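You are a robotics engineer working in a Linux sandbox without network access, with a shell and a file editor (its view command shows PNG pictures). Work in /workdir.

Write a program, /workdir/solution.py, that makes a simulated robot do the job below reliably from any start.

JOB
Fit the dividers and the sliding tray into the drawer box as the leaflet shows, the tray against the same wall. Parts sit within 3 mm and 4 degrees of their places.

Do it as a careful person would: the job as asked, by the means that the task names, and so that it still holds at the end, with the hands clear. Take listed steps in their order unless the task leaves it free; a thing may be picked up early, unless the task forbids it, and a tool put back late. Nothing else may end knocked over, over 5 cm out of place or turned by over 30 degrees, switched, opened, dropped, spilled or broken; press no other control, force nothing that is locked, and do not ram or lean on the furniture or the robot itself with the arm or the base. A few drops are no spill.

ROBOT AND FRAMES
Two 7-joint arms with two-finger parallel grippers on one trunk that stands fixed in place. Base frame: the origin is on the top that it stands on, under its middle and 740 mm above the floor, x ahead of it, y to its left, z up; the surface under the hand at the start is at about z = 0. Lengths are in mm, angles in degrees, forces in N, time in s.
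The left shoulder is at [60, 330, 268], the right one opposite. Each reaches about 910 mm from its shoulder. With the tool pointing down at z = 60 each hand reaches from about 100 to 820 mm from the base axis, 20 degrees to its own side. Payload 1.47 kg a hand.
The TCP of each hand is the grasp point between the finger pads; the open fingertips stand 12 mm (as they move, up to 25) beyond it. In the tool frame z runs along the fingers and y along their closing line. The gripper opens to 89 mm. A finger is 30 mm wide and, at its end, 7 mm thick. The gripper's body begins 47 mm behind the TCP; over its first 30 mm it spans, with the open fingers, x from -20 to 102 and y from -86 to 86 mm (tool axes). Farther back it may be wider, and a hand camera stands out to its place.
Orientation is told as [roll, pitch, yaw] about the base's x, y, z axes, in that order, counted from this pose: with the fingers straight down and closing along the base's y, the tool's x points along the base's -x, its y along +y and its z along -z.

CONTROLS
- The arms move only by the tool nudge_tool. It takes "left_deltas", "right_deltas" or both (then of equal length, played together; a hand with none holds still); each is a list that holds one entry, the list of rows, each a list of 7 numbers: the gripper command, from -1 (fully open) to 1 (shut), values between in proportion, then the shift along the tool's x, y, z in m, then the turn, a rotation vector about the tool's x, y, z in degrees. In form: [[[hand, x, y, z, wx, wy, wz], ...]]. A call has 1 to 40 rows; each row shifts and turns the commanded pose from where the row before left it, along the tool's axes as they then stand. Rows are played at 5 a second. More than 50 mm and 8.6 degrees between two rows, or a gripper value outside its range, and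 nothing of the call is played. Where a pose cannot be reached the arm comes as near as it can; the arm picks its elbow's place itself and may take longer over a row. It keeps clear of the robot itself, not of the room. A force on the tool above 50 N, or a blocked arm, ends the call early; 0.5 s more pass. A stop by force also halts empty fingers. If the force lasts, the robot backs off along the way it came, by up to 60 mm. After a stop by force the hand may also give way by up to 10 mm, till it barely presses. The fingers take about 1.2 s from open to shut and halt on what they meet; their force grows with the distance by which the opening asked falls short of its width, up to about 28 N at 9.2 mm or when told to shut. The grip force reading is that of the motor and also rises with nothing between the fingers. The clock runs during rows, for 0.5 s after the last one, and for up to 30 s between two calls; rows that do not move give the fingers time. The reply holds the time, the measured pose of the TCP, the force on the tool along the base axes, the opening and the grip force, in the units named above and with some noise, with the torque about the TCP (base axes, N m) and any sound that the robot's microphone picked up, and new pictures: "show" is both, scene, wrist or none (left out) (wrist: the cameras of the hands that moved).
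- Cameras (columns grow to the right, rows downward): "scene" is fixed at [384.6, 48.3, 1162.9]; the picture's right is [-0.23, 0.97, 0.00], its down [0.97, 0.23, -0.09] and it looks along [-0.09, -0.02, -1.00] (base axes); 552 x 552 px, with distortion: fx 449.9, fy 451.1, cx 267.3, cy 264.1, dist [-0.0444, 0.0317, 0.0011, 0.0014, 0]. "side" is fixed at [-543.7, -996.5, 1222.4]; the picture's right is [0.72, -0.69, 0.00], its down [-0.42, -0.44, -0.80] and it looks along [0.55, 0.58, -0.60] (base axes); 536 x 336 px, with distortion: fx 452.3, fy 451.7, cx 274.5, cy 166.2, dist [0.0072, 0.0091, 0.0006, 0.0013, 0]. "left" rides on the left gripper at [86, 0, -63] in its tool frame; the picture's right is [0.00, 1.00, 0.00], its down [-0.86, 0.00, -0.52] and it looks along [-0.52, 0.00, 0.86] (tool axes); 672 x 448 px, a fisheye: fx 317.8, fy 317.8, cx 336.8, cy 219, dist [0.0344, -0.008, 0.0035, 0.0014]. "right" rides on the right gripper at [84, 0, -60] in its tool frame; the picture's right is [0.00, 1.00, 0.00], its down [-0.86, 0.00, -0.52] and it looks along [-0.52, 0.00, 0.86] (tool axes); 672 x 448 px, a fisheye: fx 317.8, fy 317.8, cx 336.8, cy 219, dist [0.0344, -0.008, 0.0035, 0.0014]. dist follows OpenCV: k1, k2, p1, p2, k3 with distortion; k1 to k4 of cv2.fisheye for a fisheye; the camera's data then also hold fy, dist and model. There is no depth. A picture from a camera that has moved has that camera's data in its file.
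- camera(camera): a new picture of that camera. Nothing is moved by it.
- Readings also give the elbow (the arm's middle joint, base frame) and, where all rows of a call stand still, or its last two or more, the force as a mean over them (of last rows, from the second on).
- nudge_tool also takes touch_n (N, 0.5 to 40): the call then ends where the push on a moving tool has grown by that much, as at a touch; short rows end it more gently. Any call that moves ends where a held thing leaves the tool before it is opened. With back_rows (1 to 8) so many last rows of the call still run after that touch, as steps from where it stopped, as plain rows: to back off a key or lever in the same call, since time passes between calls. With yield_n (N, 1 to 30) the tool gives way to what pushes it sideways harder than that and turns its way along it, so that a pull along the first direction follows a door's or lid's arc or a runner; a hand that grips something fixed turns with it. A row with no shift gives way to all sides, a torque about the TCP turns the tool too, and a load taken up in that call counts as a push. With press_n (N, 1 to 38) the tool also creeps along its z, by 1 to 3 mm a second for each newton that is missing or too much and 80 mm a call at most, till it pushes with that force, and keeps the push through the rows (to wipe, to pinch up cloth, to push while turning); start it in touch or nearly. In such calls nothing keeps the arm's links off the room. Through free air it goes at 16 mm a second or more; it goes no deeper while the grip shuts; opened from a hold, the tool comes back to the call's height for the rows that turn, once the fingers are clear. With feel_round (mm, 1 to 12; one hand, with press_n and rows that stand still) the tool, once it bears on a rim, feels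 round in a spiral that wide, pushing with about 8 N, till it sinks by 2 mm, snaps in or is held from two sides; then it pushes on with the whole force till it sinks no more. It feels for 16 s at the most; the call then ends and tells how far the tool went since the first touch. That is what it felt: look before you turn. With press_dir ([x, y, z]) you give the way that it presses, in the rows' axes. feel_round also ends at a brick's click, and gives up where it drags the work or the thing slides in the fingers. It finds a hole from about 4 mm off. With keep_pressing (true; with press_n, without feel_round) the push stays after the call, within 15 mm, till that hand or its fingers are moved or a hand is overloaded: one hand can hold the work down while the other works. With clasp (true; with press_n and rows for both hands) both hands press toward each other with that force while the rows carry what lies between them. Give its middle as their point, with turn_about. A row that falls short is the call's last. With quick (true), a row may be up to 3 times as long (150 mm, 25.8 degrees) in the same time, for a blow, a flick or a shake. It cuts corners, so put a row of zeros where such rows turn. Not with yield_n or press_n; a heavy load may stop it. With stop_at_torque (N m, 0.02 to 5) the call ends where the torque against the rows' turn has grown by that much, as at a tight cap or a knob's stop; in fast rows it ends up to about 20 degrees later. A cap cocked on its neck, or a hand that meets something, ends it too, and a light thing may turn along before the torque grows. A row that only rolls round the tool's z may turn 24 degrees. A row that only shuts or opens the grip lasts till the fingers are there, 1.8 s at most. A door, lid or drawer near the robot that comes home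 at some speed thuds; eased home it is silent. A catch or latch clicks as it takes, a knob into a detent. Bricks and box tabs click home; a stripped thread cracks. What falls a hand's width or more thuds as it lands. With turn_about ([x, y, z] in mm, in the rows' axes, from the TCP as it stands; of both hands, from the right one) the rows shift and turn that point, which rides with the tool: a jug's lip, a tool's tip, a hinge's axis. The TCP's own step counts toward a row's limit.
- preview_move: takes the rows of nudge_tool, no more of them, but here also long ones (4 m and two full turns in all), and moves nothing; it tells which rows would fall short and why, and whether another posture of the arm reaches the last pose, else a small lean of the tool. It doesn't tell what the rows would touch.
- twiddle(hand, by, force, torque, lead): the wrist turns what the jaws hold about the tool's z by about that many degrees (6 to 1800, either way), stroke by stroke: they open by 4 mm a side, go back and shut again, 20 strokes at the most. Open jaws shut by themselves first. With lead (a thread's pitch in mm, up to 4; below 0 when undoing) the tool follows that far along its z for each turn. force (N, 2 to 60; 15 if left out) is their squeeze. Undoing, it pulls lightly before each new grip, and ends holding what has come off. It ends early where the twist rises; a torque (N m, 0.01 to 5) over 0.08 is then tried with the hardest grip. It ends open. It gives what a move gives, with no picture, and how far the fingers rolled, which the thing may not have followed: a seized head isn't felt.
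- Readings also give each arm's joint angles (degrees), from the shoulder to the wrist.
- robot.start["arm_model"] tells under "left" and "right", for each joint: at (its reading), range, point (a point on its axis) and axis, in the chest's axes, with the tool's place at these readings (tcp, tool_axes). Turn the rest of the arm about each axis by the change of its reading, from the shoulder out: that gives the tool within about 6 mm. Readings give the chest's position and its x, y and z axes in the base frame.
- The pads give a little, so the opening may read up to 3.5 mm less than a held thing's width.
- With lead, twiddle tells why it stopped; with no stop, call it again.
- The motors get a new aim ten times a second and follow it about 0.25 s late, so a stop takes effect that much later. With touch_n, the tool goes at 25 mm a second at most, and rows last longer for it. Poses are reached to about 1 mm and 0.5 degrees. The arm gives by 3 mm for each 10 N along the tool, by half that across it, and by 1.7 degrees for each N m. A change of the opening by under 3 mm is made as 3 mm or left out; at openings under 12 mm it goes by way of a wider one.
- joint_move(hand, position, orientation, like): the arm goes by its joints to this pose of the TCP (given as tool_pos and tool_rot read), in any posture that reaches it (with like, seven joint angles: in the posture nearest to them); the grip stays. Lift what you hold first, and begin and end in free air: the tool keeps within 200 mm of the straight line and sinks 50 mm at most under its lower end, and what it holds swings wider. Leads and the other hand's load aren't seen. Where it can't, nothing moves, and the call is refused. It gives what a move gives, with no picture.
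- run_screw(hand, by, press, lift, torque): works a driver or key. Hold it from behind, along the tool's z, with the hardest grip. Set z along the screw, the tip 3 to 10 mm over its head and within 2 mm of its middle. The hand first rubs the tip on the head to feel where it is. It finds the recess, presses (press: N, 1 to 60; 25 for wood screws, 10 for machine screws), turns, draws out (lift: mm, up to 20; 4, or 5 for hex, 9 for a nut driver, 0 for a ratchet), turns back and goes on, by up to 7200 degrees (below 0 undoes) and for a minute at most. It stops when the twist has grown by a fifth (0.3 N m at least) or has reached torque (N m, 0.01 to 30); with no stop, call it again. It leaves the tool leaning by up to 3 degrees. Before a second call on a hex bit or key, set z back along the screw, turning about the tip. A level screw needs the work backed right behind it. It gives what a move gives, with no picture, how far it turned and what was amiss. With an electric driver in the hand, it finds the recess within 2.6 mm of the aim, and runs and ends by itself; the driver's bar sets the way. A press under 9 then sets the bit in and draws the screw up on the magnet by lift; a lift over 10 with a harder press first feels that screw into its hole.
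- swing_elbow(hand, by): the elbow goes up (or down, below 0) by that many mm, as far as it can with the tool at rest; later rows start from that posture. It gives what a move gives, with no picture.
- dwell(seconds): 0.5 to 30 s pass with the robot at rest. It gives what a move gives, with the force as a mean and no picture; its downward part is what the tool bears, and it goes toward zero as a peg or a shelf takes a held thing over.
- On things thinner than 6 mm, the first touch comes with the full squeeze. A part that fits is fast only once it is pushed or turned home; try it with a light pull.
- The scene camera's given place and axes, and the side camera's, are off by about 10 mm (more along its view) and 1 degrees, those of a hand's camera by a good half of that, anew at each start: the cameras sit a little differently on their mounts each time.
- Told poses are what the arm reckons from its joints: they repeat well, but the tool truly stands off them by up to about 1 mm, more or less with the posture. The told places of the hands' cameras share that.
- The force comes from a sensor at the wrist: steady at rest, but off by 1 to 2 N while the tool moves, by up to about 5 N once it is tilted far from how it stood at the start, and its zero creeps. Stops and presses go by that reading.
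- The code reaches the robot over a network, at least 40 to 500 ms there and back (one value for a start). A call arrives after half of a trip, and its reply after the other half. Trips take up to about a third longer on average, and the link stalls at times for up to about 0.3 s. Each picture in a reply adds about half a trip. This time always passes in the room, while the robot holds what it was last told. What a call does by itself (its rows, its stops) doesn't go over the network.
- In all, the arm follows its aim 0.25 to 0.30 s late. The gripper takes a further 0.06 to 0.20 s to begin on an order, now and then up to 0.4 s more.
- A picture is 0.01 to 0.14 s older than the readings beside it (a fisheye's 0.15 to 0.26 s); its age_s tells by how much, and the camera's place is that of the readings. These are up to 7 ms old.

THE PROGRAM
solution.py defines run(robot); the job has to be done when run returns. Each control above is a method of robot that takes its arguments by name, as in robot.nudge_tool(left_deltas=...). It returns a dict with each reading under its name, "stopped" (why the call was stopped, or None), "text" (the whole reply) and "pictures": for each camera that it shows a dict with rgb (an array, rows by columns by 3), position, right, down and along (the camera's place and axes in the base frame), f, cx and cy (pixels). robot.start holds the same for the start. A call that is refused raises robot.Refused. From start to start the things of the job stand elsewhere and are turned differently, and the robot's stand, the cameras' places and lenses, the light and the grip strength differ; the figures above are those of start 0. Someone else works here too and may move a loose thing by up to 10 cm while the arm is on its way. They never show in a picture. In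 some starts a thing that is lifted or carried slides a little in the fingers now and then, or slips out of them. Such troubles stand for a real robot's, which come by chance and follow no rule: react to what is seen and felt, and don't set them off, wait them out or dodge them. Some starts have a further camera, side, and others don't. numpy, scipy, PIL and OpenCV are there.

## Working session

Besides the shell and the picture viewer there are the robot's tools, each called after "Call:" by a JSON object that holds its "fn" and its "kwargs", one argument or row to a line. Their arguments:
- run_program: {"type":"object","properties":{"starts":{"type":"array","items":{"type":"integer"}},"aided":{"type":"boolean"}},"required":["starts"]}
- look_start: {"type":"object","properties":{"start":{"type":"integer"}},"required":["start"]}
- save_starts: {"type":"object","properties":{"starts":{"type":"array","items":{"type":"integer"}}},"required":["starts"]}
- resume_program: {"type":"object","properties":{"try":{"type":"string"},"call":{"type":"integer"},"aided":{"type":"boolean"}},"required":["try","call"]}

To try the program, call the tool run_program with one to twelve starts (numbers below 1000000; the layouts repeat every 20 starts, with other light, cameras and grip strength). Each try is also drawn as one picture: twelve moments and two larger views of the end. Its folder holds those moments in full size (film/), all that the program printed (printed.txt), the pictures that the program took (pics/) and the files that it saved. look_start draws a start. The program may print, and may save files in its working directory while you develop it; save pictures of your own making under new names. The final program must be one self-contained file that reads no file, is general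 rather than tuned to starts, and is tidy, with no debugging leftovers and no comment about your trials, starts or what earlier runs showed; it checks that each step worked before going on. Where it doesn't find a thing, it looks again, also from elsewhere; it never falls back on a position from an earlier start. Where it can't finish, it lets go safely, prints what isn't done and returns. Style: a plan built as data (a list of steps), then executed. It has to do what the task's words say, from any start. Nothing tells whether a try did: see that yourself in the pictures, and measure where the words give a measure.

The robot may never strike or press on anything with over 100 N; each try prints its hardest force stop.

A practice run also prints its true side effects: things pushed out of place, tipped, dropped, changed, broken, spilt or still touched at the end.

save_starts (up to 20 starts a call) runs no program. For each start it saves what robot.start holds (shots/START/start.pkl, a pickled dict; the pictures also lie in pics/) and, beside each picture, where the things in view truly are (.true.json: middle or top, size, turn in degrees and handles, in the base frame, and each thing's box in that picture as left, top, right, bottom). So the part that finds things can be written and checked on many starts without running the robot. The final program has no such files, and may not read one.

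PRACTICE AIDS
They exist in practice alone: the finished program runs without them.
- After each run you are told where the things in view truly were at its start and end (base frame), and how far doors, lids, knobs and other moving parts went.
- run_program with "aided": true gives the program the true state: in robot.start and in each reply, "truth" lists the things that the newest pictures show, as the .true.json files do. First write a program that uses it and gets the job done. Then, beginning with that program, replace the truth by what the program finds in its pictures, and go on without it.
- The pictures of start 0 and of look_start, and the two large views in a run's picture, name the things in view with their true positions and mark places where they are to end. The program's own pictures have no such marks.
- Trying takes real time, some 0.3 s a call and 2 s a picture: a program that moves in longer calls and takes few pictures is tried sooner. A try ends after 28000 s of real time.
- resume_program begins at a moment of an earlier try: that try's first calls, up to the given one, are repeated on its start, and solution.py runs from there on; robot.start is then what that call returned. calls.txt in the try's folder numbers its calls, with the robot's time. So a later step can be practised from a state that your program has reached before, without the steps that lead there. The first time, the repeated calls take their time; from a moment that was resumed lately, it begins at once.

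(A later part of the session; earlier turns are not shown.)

```bash
cd /workdir && f() { sed 's/  */ /g' | sed 's/stopped in row \([0-9]*\) (\(left\|right\) hand): the force on the tool changed.*/TOUCH \1/' | cut -c1-250; }; awk '/=== step 6/{p=1} /would not go in/{p=0} p' runs/024_start211/log.txt | grep -v "^    " | uniq | f | tail -62; echo; grep -B7 -A3 "hand was stopped" runs/024_start206/log.txt | f; echo; grep -B7 -A3 "slipped" runs/024_start202/log.txt | f
```

```text
 . r [382.84 -39.33 214. 0. 0. 89.94] err [-0.94 0.63 -1. 0.1 -0.3 -0.14] f [0.2 0.4 0. ] [-0.05 0.01 0. ] gap 88.80 t 478.70 PIC 
sighting [382.14 24.56 102.05 -0.44 0.15 0.12] 1.00 0.96
calibrated [382.57 25.79 104.01 0. 0. -0.12] 0.99 0.99 [ 0.15 0.2 -0.68 -0.48 -0.09 0.14]
 . r [382.37 -39.01 274. 0.05 -0.15 89.87] err [ 0.13 -0.49 -0.3 -0.15 -0.25 -0.07] f [ 0.1 0.3 -0.1] [-0.04 0. 0. ] gap 88.80 t 480.40 
 . r [ 442.07 -214.34 274. 0. 0. 179.88] err [ 0.53 0.74 0.3 0. -0.1 0.22] f [0.2 0.3 0. ] [-0.04 -0.01 0.01] gap 88.80 t 483.90 PIC 
 . r [ 441.82 -334.34 274. 0. 0. 179.88] err [-0.32 0.14 0.4 0. -0.1 0.12] f [0.1 0.2 0. ] [-0.03 -0.02 0.01] gap 88.80 t 485.90 PIC 
 . r [ 394.08 -267.85 194. 0. 0. 179.81] err [ 0.12 -0.45 -0.1 0. 0. -0.11] f [0.3 0.1 0.1] [-0.02 0.02 0. ] gap 21.60 t 488.70 
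 . r [ 394.08 -267.85 103. 0. 0. 179.81] err [ 0.52 -0.55 -0.1 0. 0. -0.11] f [0.4 0.4 0. ] [-0.05 0.03 0. ] gap 21.60 t 490.40 PIC 
close [ 371.76 -220.25 48.08 0. 0. 179.85] 0.88 0.85 [ 0.08 -0.42 0.08 0. 0. 0.04]
 . r [ 371.63 -268.25 79.89 0. 0. 179.85] err [-0.23 0.05 0.21 0. 0. -0.05] f [ 0.2 0.4 -0.1] [-0.06 0.01 0.01] gap 21.60 t 491.60 
 . r [ 371.52 -268.23 48.79 0. 0. 179.82] err [ 0.48 -0.07 -0.19 0. 0. -0.12] f [0.3 0.2 0.2] [-0.02 0.01 0. ] gap 21.60 t 493.90 
 . r [ 371.76 -268.26 48.7 0. 0. 179.76] err [ 0.34 -0.04 -0.1 0. 0. -0.06] f [0.4 0.2 0.1] [-0.03 -0.07 0.04] gap 8.00 t 495.80 PIC 
held [ 371.76 -220.23 48. 0. 0. 179.48] 0.88 0.00 [ 0. 0.02 0. 0. 0. -0.37] [ 0.59 -48.07 -0.6 0. 0. -0.22]
 . r [ 371.93 -268.28 73.65 0. 0. 179.73] err [-0.33 -0.02 -0.15 0.2 -0.1 -0.03] f [ 0.3 0.2 -1.7] [-0.11 0.1 0. ] gap 8.00 t 497.30 
 . r [ 371.76 -268.29 170.6 0.1 -0.05 179.72] err [-0.76 0.49 0.3 0.1 -0.15 -0.02] f [ 0.3 0.1 -1.8] [-0.1 0.11 0.01] gap 8.00 t 498.80 
 . r [404.99 65.76 170.6 0. 0. 180.1 ] err [-0.99 -0.26 -0.1 -0.1 0.1 -0. ] f [ 0.4 0.1 -1.7] [-0.09 0.13 0.01] gap 8.00 t 502.30 PIC 
host box [382.6 25.73 104.18 0. 0. -0.09] 1.00 1.00 [ 0.03 -0.06 0.18 0. 0. 0.03]
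 . r [383.43 60.66 158.6 0. 0. 180.13] err [-0.23 -0.26 -0.4 0.1 0.1 0.07] f [ 0.2 0.2 -1.4] [-0.11 0.09 0. ] gap 8.00 t 503.60 
offer [ 0.23 0.26 -0.4 0.1 0.1 0.07]
 . r [383.43 60.66 141.1 0. 0. 180.13] err [-0.13 -0.36 0.2 0. 0.2 0.07] f [ 0.4 0.3 -0.9] [-0.02 -0.01 0.01] gap 8.00 t 505.30 
 . r [383.43 60.66 139.6 0. 0. 180.13] err [-0.33 0.64 0.8 0. 0.2 -0.03] f [-0.1 -0.1 0.7] [ 0.02 -0.14 -0.01] gap 8.00 t 506.80 
probe [0.29 0.3 2.1 ] [-0.04 0.24 -0.02]
STIR 2.20 -0.20
 . r [383.26 60.98 140. 0. 0.1 180.11] err [-0.16 0.42 0. 0.1 -0.2 -0.01] f [ 0. 0.4 -1. ] [-0.1 0.05 0.03] gap 8.00 t 511.40 
probe [ 0.2 -0.2 0.4] [0.02 0.05 0.02]
 . r [383.18 61.19 138. 0.05 0. 180.11] err [ 0.22 0.51 0.6 -0.05 0.4 -0.01] f [0.1 0.7 1.5] [-0.04 -0.25 0.04] gap 8.00 t 512.90 
probe [ 0.08 -0.5 2.9 ] [0.09 0.34 0.04]
STIR 2.20 -2.00
 . r [383.29 61.45 138.3 0.03 0.2 180.1 ] err [-0.39 -0.35 -0.7 0.08 -0.2 -0. ] f [ 0.1 -0.2 -0.8] [-0.01 0. -0.02] gap 8.00 t 517.60 
probe [0.1 0.4 0.6] [-0.09 0.09 -0.03]
 . r [383.1 61.27 136.4 0.06 0.1 180.1 ] err [ 0.2 0.03 0.4 -0.06 0.2 -0. ] f [0.7 0.4 0.5] [ 0.03 -0.15 0.03] gap 8.00 t 519.20 
probe [-0.51 -0.2 1.9 ] [-0.04 0.22 0.05]
STIR 2.20 -3.80
 . r [383.2 61.29 136.6 0.03 0.2 180.1 ] err [ 0. 0.41 -0.7 -0.03 -0.1 -0. ] f [ 0.5 0.5 -0.3] [-0.03 -0.06 0.02] gap 8.00 t 523.80 
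probe [-0.3 -0.3 1.1] [-0.02 0.14 0.03]
STIR 3.40 -4.70
 . r [383.2 61.49 136.25 0.02 0.15 180.1 ] err [-0.1 -0.29 0.15 0.08 -0.25 -0. ] f [ 0.1 0.1 -1.1] [-0.05 0.05 0.03] gap 8.00 t 528.50 
probe [0.1 0.1 0.3] [-0.05 0.04 0.03]
 . r [383.15 61.35 134.8 0.06 0.03 180.1 ] err [ 0.05 0.05 0.4 -0.06 0.27 -0. ] f [-0.3 0.1 0.8] [ 0.01 -0.17 0. ] gap 8.00 t 530.00 
probe [0.49 0.1 2.2 ] [-0.02 0.28 -0.02]
STIR 2.20 -5.40
 . r [383.17 61.37 135. 0.03 0.16 180.1 ] err [-0.27 0.23 -0.5 0.07 -0.16 -0. ] f [-0.1 -0.2 -0.5] [ 0.02 -0.03 0.01] gap 8.00 t 534.70 
probe [0.3 0.4 0.9] [-0.1 0.13 -0. ]
 . r [383.04 61.49 133.2 0.06 0.08 180.1 ] err [-0.14 0.41 0.6 -0.06 0.22 -0. ] f [0.5 0.5 0.7] [ 0. -0.2 0.03] gap 8.00 t 536.20 
probe [-0.31 -0.3 2.1 ] [0. 0.28 0.04]
STIR 2.20 -6.80
 . r [382.97 61.69 133.5 0.03 0.19 180.1 ] err [ 0.33 0.01 -0.4 -0.03 -0.19 -0. ] f [ 0.4 0.2 -0.5] [ 0.02 -0.03 0.01] gap 8.00 t 540.80 
probe [-0.2 0. 0.9] [-0.09 0.11 0.02]
 . r [383.13 61.7 131.6 0.02 0.1 180.1 ] err [ 0.27 -0.1 0.7 -0.02 0.2 -0. ] f [0. 0.1 1. ] [ 0. -0.19 0. ] gap 8.00 t 542.30 
probe [0.19 0.1 2.4 ] [ 0. 0.29 -0.01]
STIR 2.20 -8.30
 . r [383.27 61.65 131.95 0.01 0.2 180.1 ] err [-0.67 0.05 -0.25 0.09 -0.3 -0. ] f [ 0.1 0. -1.1] [-0.04 0.06 0.03] gap 8.00 t 547.00 
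probe [0.1 0.2 0.3] [-0.06 0.03 0.03]
 . r [382.93 61.67 130. 0.05 0.05 180.1 ] err [ 0.27 -0.07 0.4 -0.05 0.35 -0. ] f [-0.7 0.2 1.7] [ 0. -0.22 0.02] gap 8.00 t 548.50 
probe [ 0.88 -0. 3.11] [ 0.04 0.34 -0.02]
STIR 2.20 -10.20
 . r [383.07 61.64 130.2 0.03 0.22 180.1 ] err [ 0.23 0.56 -0.7 0.07 -0.22 -0. ] f [-0.4 -0.1 -0.3] [-0.03 -0.06 0. ] gap 8.00 t 553.20 
probe [0.6 0.3 1.1] [-0.04 0.17 -0.03]
STIR 3.40 -11.10
 . r [383.18 61.92 129.85 0.06 0.11 180.1 ] err [ 0.12 0.28 -0.35 0.04 -0.11 -0. ] f [ 0.3 0.1 -0.7] [ 0.01 -0.04 -0.01] gap 8.00 t 557.90 
probe [-0.1 0.1 0.7] [-0.09 0.13 -0.01]
SNAG sliding tray (0.0, 88.0, 0.0)

 . l [371.61 221. 88.94 0. 0. 180.03] err [-0.11 -0.2 0.06 0. 0. 0.07] f [ 0.1 -0.6 0.2] [0.09 0.02 0.01] gap 13.90 t 363.70 
 . l [371.55 220.9 71.91 0. 0. 180.06] err [ 0.05 0.1 -0.31 0. 0. 0.04] f [ 0. -0.6 0. ] [0.09 0. 0.02] gap 13.90 t 365.60 
 . l [371.58 220.95 71.76 0. 0. 180.08] err [ 0.02 0.05 -0.16 0. 0. 0.02] f [ 0.1 -0.8 0.2] [0.1 0. 0.01] gap 6.00 t 367.50 PIC 
held [371.61 220.91 57. 0. 0. 180.08] 1.00 0.00 [ 0. -0.08 0. 0. 0. 0.05] [ -0. 0.09 -14.6 0. 0. -0.02]
 . l [371.59 220.97 96.68 0. 0. 180.09] err [-0.29 -0.37 -0.08 0. 0. 0.01] f [-0.4 0. 0. ] [ 0. -0.06 0.01] gap 0.00 t 369.50 
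TROUBLE the part slipped out of the fingers
 . l [371.44 220.79 274. 0. 0. 180.1 ] err [ -0.24 0.51 -163.9 0. 0. 0. ] f [-0.3 -0.3 -0.2] [ 0.05 -0.04 0.02] gap 0.00 t 370.50 stopped in row 1 (left hand): the held thing left the tool; the commanded pose is now the 
TROUBLE the left hand was stopped
 . l [371.2 221.3 274. 0. 0. 180.1] err [0. 0.5 0.1 0. 0.1 0. ] f [-0.4 -0.5 0.1] [ 0.07 -0.05 0. ] gap 0.00 t 372.40 
 . l [442.3 263.51 274. 0. 0. 180.1 ] err [-0.2 -0.21 0. 0. 0. 0. ] f [-0.3 -0.2 0. ] [ 0.03 -0.05 0.01] gap 0.00 t 374.30 PIC 
 . l [442.1 383.51 274. 0. 0. 180.1 ] err [ 0.2 -0.21 -0.1 0. 0. 0. ] f [ 0.2 -0.2 0.2] [0.04 0.02 0. ] gap 0.00 t 376.60 PIC 

 . r [ 370.7 -304.3 73.94 0. 0. 179.76] err [-0.4 -0.6 0.06 0.3 0.1 -0.16] f [-0.6 0.6 0.3] [-0.09 -0.09 0. ] gap 20.00 t 525.70 
 . r [ 370.5 -304.6 44.91 0.15 0.05 179.68] err [ 0.1 0.1 0.89 0.15 0.05 -0.08] f [-0.5 0.6 0.2] [-0.09 -0.08 0. ] gap 20.00 t 527.80 
 . r [ 370.55 -304.55 45.36 0.22 0.08 179.64] err [-0.05 0.15 0.34 -0.02 0.02 0.06] f [-0.5 1.4 0.5] [-0.09 -0.06 0.03] gap 6.00 t 529.60 PIC 
held [ 370.7 -304.76 42. 0. 0. 179.68] 1.00 0.00 [ 0. -0.46 0. 0. 0. -0.08] [-0.2 0.35 -3.7 -0.2 -0.1 -0.02]
 . r [ 370.53 -304.48 70.53 0.21 0.09 179.67] err [-0.33 0.28 0.27 0.09 0.11 -0.07] f [-0.3 0.4 0. ] [-0.06 -0.05 0.01] gap 6.00 t 531.10 
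 . r [ 370.36 -304.34 167.61 0.26 0.14 179.63] err [-0.06 -0.16 -0.01 0.04 -0.04 -0.03] f [-0.5 0.4 -0.1] [-0.07 -0.07 0. ] gap 6.00 t 532.60 
 . r [438.48 112.24 167.61 0.2 0.1 269.74] err [ -38.08 -227.44 -0.51 -0.2 -0.2 -49.24] f [-0.1 0.7 0.3] [-0.1 -0.01 0.01] gap 0.00 t 534.50 PIC stopped in row 7 (right hand): the held thing left the tool; the commanded pose is now the heard: thud
TROUBLE the part slipped out of the fingers
 . r [ 400.4 -115.2 274. 0. -0.1 220.5] err [-0.5 0.2 0.2 0. 0.2 -0.1] f [-0.1 0.5 0.3] [-0.08 0. 0. ] gap 0.00 t 535.80 
 . r [ 439.45 -166.83 274. 0. 0. 179.71] err [ 0.25 -0.17 -0.3 -0.1 -0.2 0.09] f [-0.2 0.5 0.2] [-0.09 -0.03 0.01] gap 0.00 t 538.00 PIC 
 . r [ 438.84 -286.83 274. 0. 0. 179.71] err [-0.04 -0.27 0.4 0.2 0. -0.31] f [-0.4 0.9 0.4] [-0.14 -0.06 0.01] gap 0.00 t 539.80 PIC 
```

```bash
cd /workdir && ls && wc -l src/* && cat src/a_head* src/b_geom* src/f_arm*
```

```text
base.py
build.py
dd.py
ds.py
ds8.py
ex
exp.py
f1.py
f10.py
f2.py
f3.py
f4.py
f5.py
f6.py
f7.py
f8.py
f9.py
fit0.py
g1.py
g2.py
g3.py
g4.py
h1.py
h2.py
h3.py
h4.py
lib.py
mont.py
pics
proto_aided.py
runs
shots
solution.py
src
src_011
src_012
src_013
src_014
src_016
src_022
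start0
summ.py
sv.py
t1.py
t10.py
t11.py
t2.py
t3.py
t4.py
t5.py
t6.py
t7.py
t8.py
t9.py
tmp
vt.py
   54 src/a_head.py
  140 src/b_geom.py
  182 src/c_vision.py
  211 src/d_loose.py
   85 src/e_grips.py
  129 src/f_arm.py
  510 src/g_job.py
   54 src/z_dev.py
 1365 total
"""Fit the dividers and the sliding tray into the drawer box, as the leaflet shows.

Lengths are in mm, angles in degrees. A pose is [x, y, z, roll, pitch, yaw] in the base frame: of
a hand's TCP, or of the middle of a thing's top. A part's own x runs along its length; a hand's own
x points away from its camera, its y along the closing line and its z from the fingers to the wrist.
"""
from collections import namedtuple
from itertools import product

import cv2
import numpy as np
from scipy.ndimage import gaussian_filter, map_coordinates
from scipy.spatial.transform import Rotation

# ---------------------------------------------------------------- the kit and the plan

BOARD_TOP = 12.0
BOX_DEPTH, BOX_WIDTH, BOX_WALL, BOX_HEIGHT, BOX_FLOOR = 240.0, 280.0, 12.0, 92.0, 8.0
LONG_GROOVES = (-40.0, 40.0)
CROSS_GROOVES = (-84.0, -28.0, 28.0, 84.0)
TRAY_GROOVES = (-58.5, 0.0, 58.5)
TRAY_SIDE, TRAY_END, TRAY_FLOOR = 8.0, 5.0, 5.0

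# stir: how far a part may be rubbed along its length; touch: the push (N) it takes without turning in the grip
Part = namedtuple("Part", "name length width height stir touch", defaults=(0, 0))
LONG = Part("long divider", 288.0, 6.0, 45.0, 2.1, 2.4)
CROSS = Part("cross divider", 248.0, 6.0, 45.0, 2.1, 2.6)
TRAY = Part("sliding tray", 234.0, 104.0, 36.0, 3.0, 3.0)
SHORT = Part("tray divider", 93.0, 6.0, 30.0, 1.8, 4.0)
BOX = Part("box", BOX_DEPTH + 2 * BOX_WALL, BOX_WIDTH + 2 * BOX_WALL, BOX_HEIGHT)
WALLS = {BOX: (BOX_WALL, BOX_WALL, BOX_FLOOR), TRAY: (TRAY_END, TRAY_SIDE, TRAY_FLOOR)}

# What stands fixed round the box, each with the middle of its top as seen from the middle of the rim.
FIXTURES = [
    (BOX, (0, 0, 0)),
    (Part("drawer front", 20, 320, 100), (-142, 0, 8)),
    (Part("board", 320, 820, BOARD_TOP), (-10, 0, -BOX_HEIGHT)),
    (Part("table", 900, 1500, 30), (0, 0, -BOX_HEIGHT - BOARD_TOP)),
    (Part("leaflets", 150, 1500, 270), (265, 0, 166)),
]

# The leaflet's steps. A place is (x, y, yaw) in the host: the box's x points to its back and its
# y to its left wall, as seen from the drawer front.
Step = namedtuple("Step", "action part host place")
TRAY_STEP = Step("install", TRAY, "box", (0.0, (BOX_WIDTH - TRAY.width) / 2, 0.0))
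PLAN = [
    *[Step("install", LONG, "box", (x, 0.0, 90.0)) for x in LONG_GROOVES],
    *[Step("install", CROSS, "box", (0.0, y, 0.0)) for y in CROSS_GROOVES],
    TRAY_STEP,
    *[Step("install", SHORT, "tray", (x, 0.0, 90.0)) for x in TRAY_GROOVES],
    TRAY_STEP._replace(action="align"),
]
ATTEMPTS, OFFERS = 10, 2


# ---------------------------------------------------------------- geometry

UP = np.array([0.0, 0.0, 1.0])


def axes(angles):
    return Rotation.from_euler("xyz", angles, degrees=True).as_matrix()


def turn(vector):
    return Rotation.from_rotvec(vector, degrees=True).as_matrix()


def pose_of(x=0.0, y=0.0, z=0.0, roll=0.0, pitch=0.0, yaw=0.0):
    return np.array([x, y, z, roll, pitch, yaw], float)


def to_base(pose, points):
    return np.asarray(points, float) @ axes(pose[3:]).T + pose[:3]


def to_local(pose, points):
    return (np.asarray(points, float) - pose[:3]) @ axes(pose[3:])


def angles_of(matrix):
    return Rotation.from_matrix(matrix).as_euler("xyz", degrees=True)


def compose(pose, local):
    return np.concatenate([to_base(pose, local[:3]), angles_of(axes(pose[3:]) @ axes(local[3:]))])


def relative(frame, pose):
    return np.concatenate([to_local(frame, pose[:3]), angles_of(axes(frame[3:]).T @ axes(pose[3:]))])


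def inverse(pose):
    return relative(pose, pose_of())


def fold(angle, period=360.0):
    return (angle + period / 2) % period - period / 2


def at_height(pose, z):
    return pose + pose_of(z=z - pose[2])


def lean(pose):
    """How far a pose's own z is from straight up."""
    return np.degrees(np.arccos(np.clip(axes(pose[3:])[2, 2], -1, 1)))


def block(part, margin=0.0):
    """A part's body as slices along its length: the four corners of each."""
    half = part.width / 2 + margin
    return np.array([[(x, y, z) for y in (-half, half) for z in (margin, -part.height - margin)]
                     for x in np.linspace(-1, 1, 13) * (part.length / 2 + margin)])


def unit(vectors):
    return vectors / np.maximum(np.linalg.norm(vectors, axis=-1, keepdims=True), 1e-9)


def bricks(part, pose):
    """A part or the box as solid bricks, each its middle's pose and its half size."""
    half = np.array([part.length, part.width, part.height]) / 2
    middle = compose(pose, pose_of(z=-half[2]))
    if part not in WALLS:
        return [(middle, half)]
    found = []
    for axis, sign in ((0, 1), (0, -1), (1, 1), (1, -1), (2, -1)):
        along = np.arange(3) == axis
        found.append((compose(middle, pose_of(*along * sign * (half - WALLS[part][axis] / 2))),
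                      np.where(along, WALLS[part][axis] / 2, half)))
    return found


def clearance(points, world):
    """How far each point is from the nearest brick; below 0 inside one."""
    return np.min([(np.abs(to_local(middle, points)) - half).max(-1) for middle, half in world], 0)


class Outline:
    """Points on a thing's top edges, each with its edge's direction, brighter side and name."""

    def __init__(self, edges, spacing=4.0):
        rows, names = [], []
        for name, a, b, bright in edges:
            a, b, bright = (np.array([*v, 0.0][:3], float) for v in (a, b, bright))
            length = np.linalg.norm(b - a)
            count = max(3, int(length / spacing))
            rows += [(a + (b - a) * (i + 0.5) / count, (b - a) / length, bright) for i in range(count)]
            names += [name] * count
        self.points, self.along, self.bright = (np.array(column) for column in zip(*rows))
        self.names = np.array(names)


def spans(half, gaps, margin=6.0):
    """The stretches from -half to half that keep clear of the gaps."""
    cuts = [-half] + [gap + side * margin for gap in gaps for side in (-1, 1)] + [half]
    return list(zip(cuts[::2], cuts[1::2]))


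def box_outline():
    x, y, edges = BOX_DEPTH / 2, BOX_WIDTH / 2, []
    for s in (1, -1):
        edges += [("end", (s * x, a), (s * x, b), (s, 0)) for a, b in spans(y - 4, CROSS_GROOVES)]
        edges += [("side", (a, s * y), (b, s * y), (0, s)) for a, b in spans(x - 4, LONG_GROOVES)]
        edges += [("side", (4 - x, s * (y + BOX_WALL)), (x + 6, s * (y + BOX_WALL)), (0, -s))]
    return Outline(edges + [("end", (x + BOX_WALL, -y), (x + BOX_WALL, y), (-1, 0))], 5.0)


def tray_outline(outside):
    x, y, edges = TRAY.length / 2, TRAY.width / 2, []
    xi, yi = x - TRAY_END, y - TRAY_SIDE
    for s in (1, -1):
        edges += [("side", (a, s * yi), (b, s * yi), (0, s)) for a, b in spans(xi - 3, TRAY_GROOVES)]
        edges += [("end", (s * xi, 3 - yi), (s * xi, yi - 3), (s, 0))]
        if outside:
            edges += [("side", (2 - x, s * y), (x - 2, s * y), (0, -s)),
                      ("end", (s * x, 2 - y), (s * x, y - 2), (-s, 0))]
    return Outline(edges)


def divider_outline(part):
    x, y, edges = part.length / 2, part.width / 2, []
    for s in (1, -1):
        edges += [("side", (a, s * y), (b, s * y), (0, -s))
                  for a, b in spans(x - 2, CROSS_GROOVES if part is LONG else ())]
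        edges += [("end", (s * x, -y / 2), (s * x, y / 2), (-s, 0))]
    return Outline(edges)


BOX_RIM = box_outline()
TRAY_INSIDE = tray_outline(outside=False)
OUTLINES = {TRAY: tray_outline(outside=True), **{p: divider_outline(p) for p in (LONG, CROSS, SHORT)}}


# ---------------------------------------------------------------- arms

FULL_GAP = 88.8
TOOL_AXES = np.array([-1.0, 1.0, -1.0])


class Trouble(Exception):
    """An attempt went wrong; the step may be tried again."""


class Dropped(Trouble):
    pass


class Arm:
    """One arm: where it is, where it is aimed, what it holds, and how its camera sits."""

    def __init__(self, robot, name, side):
        self.robot, self.name, self.side = robot, name, side
        self.mount, self.eye, self.pale_hue = np.zeros(6), None, None
        self.shoulder = np.add(robot.start["chest position"], robot.start["arm_model"][name]["point"][0])
        self.grip, self.hold = -1.0, None
        self.aim = pose_of(yaw=self.untwisted(robot.start[f"{name}_tool_pos"]) + side * robot.start[f"{name}_joint angles"][6])
        self.read(robot.start)
        self.aim = self.pose.copy()

    def read(self, reply):
        self.reply = reply
        self.pose = pose_of(*reply[f"{self.name}_tool_pos"], *reply[f"{self.name}_tool_rot"])
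        self.pose[5] = self.aim[5] + fold(self.pose[5] - self.aim[5])
        self.gap = reply[f"{self.name}_finger_gap"]
        self.force, self.torque = (np.array(reply[f"{self.name}_{key}"], float) for key in ("force", "torque"))

    def untwisted(self, place):
        """The hand's yaw at a place with the last joint at about its middle."""
        return 180 + np.degrees(np.arctan2(*(place[:3] - self.shoulder)[1::-1]))

    def twist(self, pose):
        return fold(pose[5] - self.untwisted(pose))

    def reaches(self, pose):
        return 200 < np.linalg.norm(to_base(pose, 247 * UP) - self.shoulder) < 680 and abs(self.twist(pose)) < 155

    def easiest(self, poses):
        return min(poses, key=lambda pose: abs(fold(pose[5] - 180 + 30 * self.side)))

    def rows_to(self, goal, stride, via):
        way = goal - self.aim
        count = int(np.ceil(max(1, np.linalg.norm(way[:3]) / stride, np.abs(way[3:]).sum() / 8)))
        poses = [self.aim, *via, *(self.aim + way * (i + 1) / count for i in range(count))]
        steps = [relative(a, b) for a, b in zip(poses, poses[1:])]
        turns = Rotation.from_euler("xyz", [step[3:] for step in steps], degrees=True).as_rotvec(degrees=True)
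        return [[self.grip, *(step[:3] * TOOL_AXES / 1000).tolist(), *(vector * TOOL_AXES).tolist()]
                for step, vector in zip(steps, turns)]

    def move(self, goal, stride=40.0, rest=1, touch=None, press=None, look=False, via=()):
        """Go straight to a pose. With touch (N) stop at a contact and tell whether there was one; with
        press (N) keep up that push along the fingers."""
        goal = pose_of(*goal[:5], self.untwisted(goal) + self.twist(goal))
        rows = self.rows_to(goal, stride, via) + [[self.grip] + [0.0] * 6] * rest
        options, stop = {"touch_n": touch} if touch else {"press_n": press} if press else {}, None
        while rows and not stop:
            batch, rows = rows[:40], rows[40:]
            reply = self.robot.nudge_tool(**{f"{self.name}_deltas": [batch]}, **options,
                                          show="wrist" if look and not rows else "none")
            stop = reply["stopped"]
        self.aim = goal
        self.read(reply)
        log_move(self, goal, stop)  #dev
        miss = self.pose - goal
        self.aim = goal + miss * (1.0 if stop or press or np.abs(miss).max() > 6 else 0.5)  # the robot's own aim creeps
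        touched = bool(stop and touch) and "measured" not in stop
        if self.hold is not None and (self.gap < 2.5 or "left the tool" in (stop or "")):
            self.hold = None
            raise Dropped("the part slipped out of the fingers")
        if stop and not touched:
            raise Trouble(f"the {self.name} hand was stopped")
        return touched

    def shift(self, z, **options):
        return self.move(self.aim + pose_of(z=z), **options)

    def settle(self, goal, along, across, lever=100.0, rounds=2):
        """Come down on a pose until it is met, sideways also as far out as lever, and tell whether it is
        in reach. The joints stick in small steps, so each new approach starts from higher up."""
        for again in range(rounds):
            if again:
                self.shift(12, rest=0)
            self.move(goal)
            miss = relative(self.pose, goal)
            if abs(miss[0]) <= along and abs(miss[1]) + lever * abs(np.radians(miss[5])) <= across:
                break
        return np.abs(miss).max() < 3

    def stir(self, along, across):
        """Go round in a shrinking spiral, so that a lightly pressed part finds its way between edges."""
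        spiral = np.interp(np.arange(16), (0, 8, 15), (1, 1, 0.25)) * np.exp(1j * np.pi / 4 * np.arange(16))
        self.move(self.aim, rest=3, via=[compose(self.aim, pose_of(z.real * along, z.imag * across)) for z in spiral])

    def jaws(self, gap, **options):
        self.grip = float(np.clip(1 - 2 * gap / FULL_GAP, -1, 1))
        self.move(self.aim, rest=2, **options)

    def release(self, gap):
        self.hold = None
        self.jaws(gap)

    def travel(self, goal, height, stride=40.0, **options):
        """Rise to a height, cross at it, and come down on the goal."""
        height = max(height, goal[2])
        if self.aim[2] < height - 1:
            self.move(at_height(self.aim, height), stride=stride, rest=0)
        if goal[2] < height - 1:
            self.move(at_height(goal, height), stride=stride, rest=0)
        self.move(goal, stride=stride, **options)

    def view(self):
        return View(self.reply["pictures"][self.name], self.mount, self.pose, self.gap)

    def look_from(self, goal, height, **options):
        self.travel(goal, height, rest=2, look=True, **options)
        return self.view()

    def park(self):
        aside = pose_of(330, 460 * self.side, 300, yaw=180)
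        if np.abs(self.aim - aside).max() > 5:
            self.travel(aside, 300)
```

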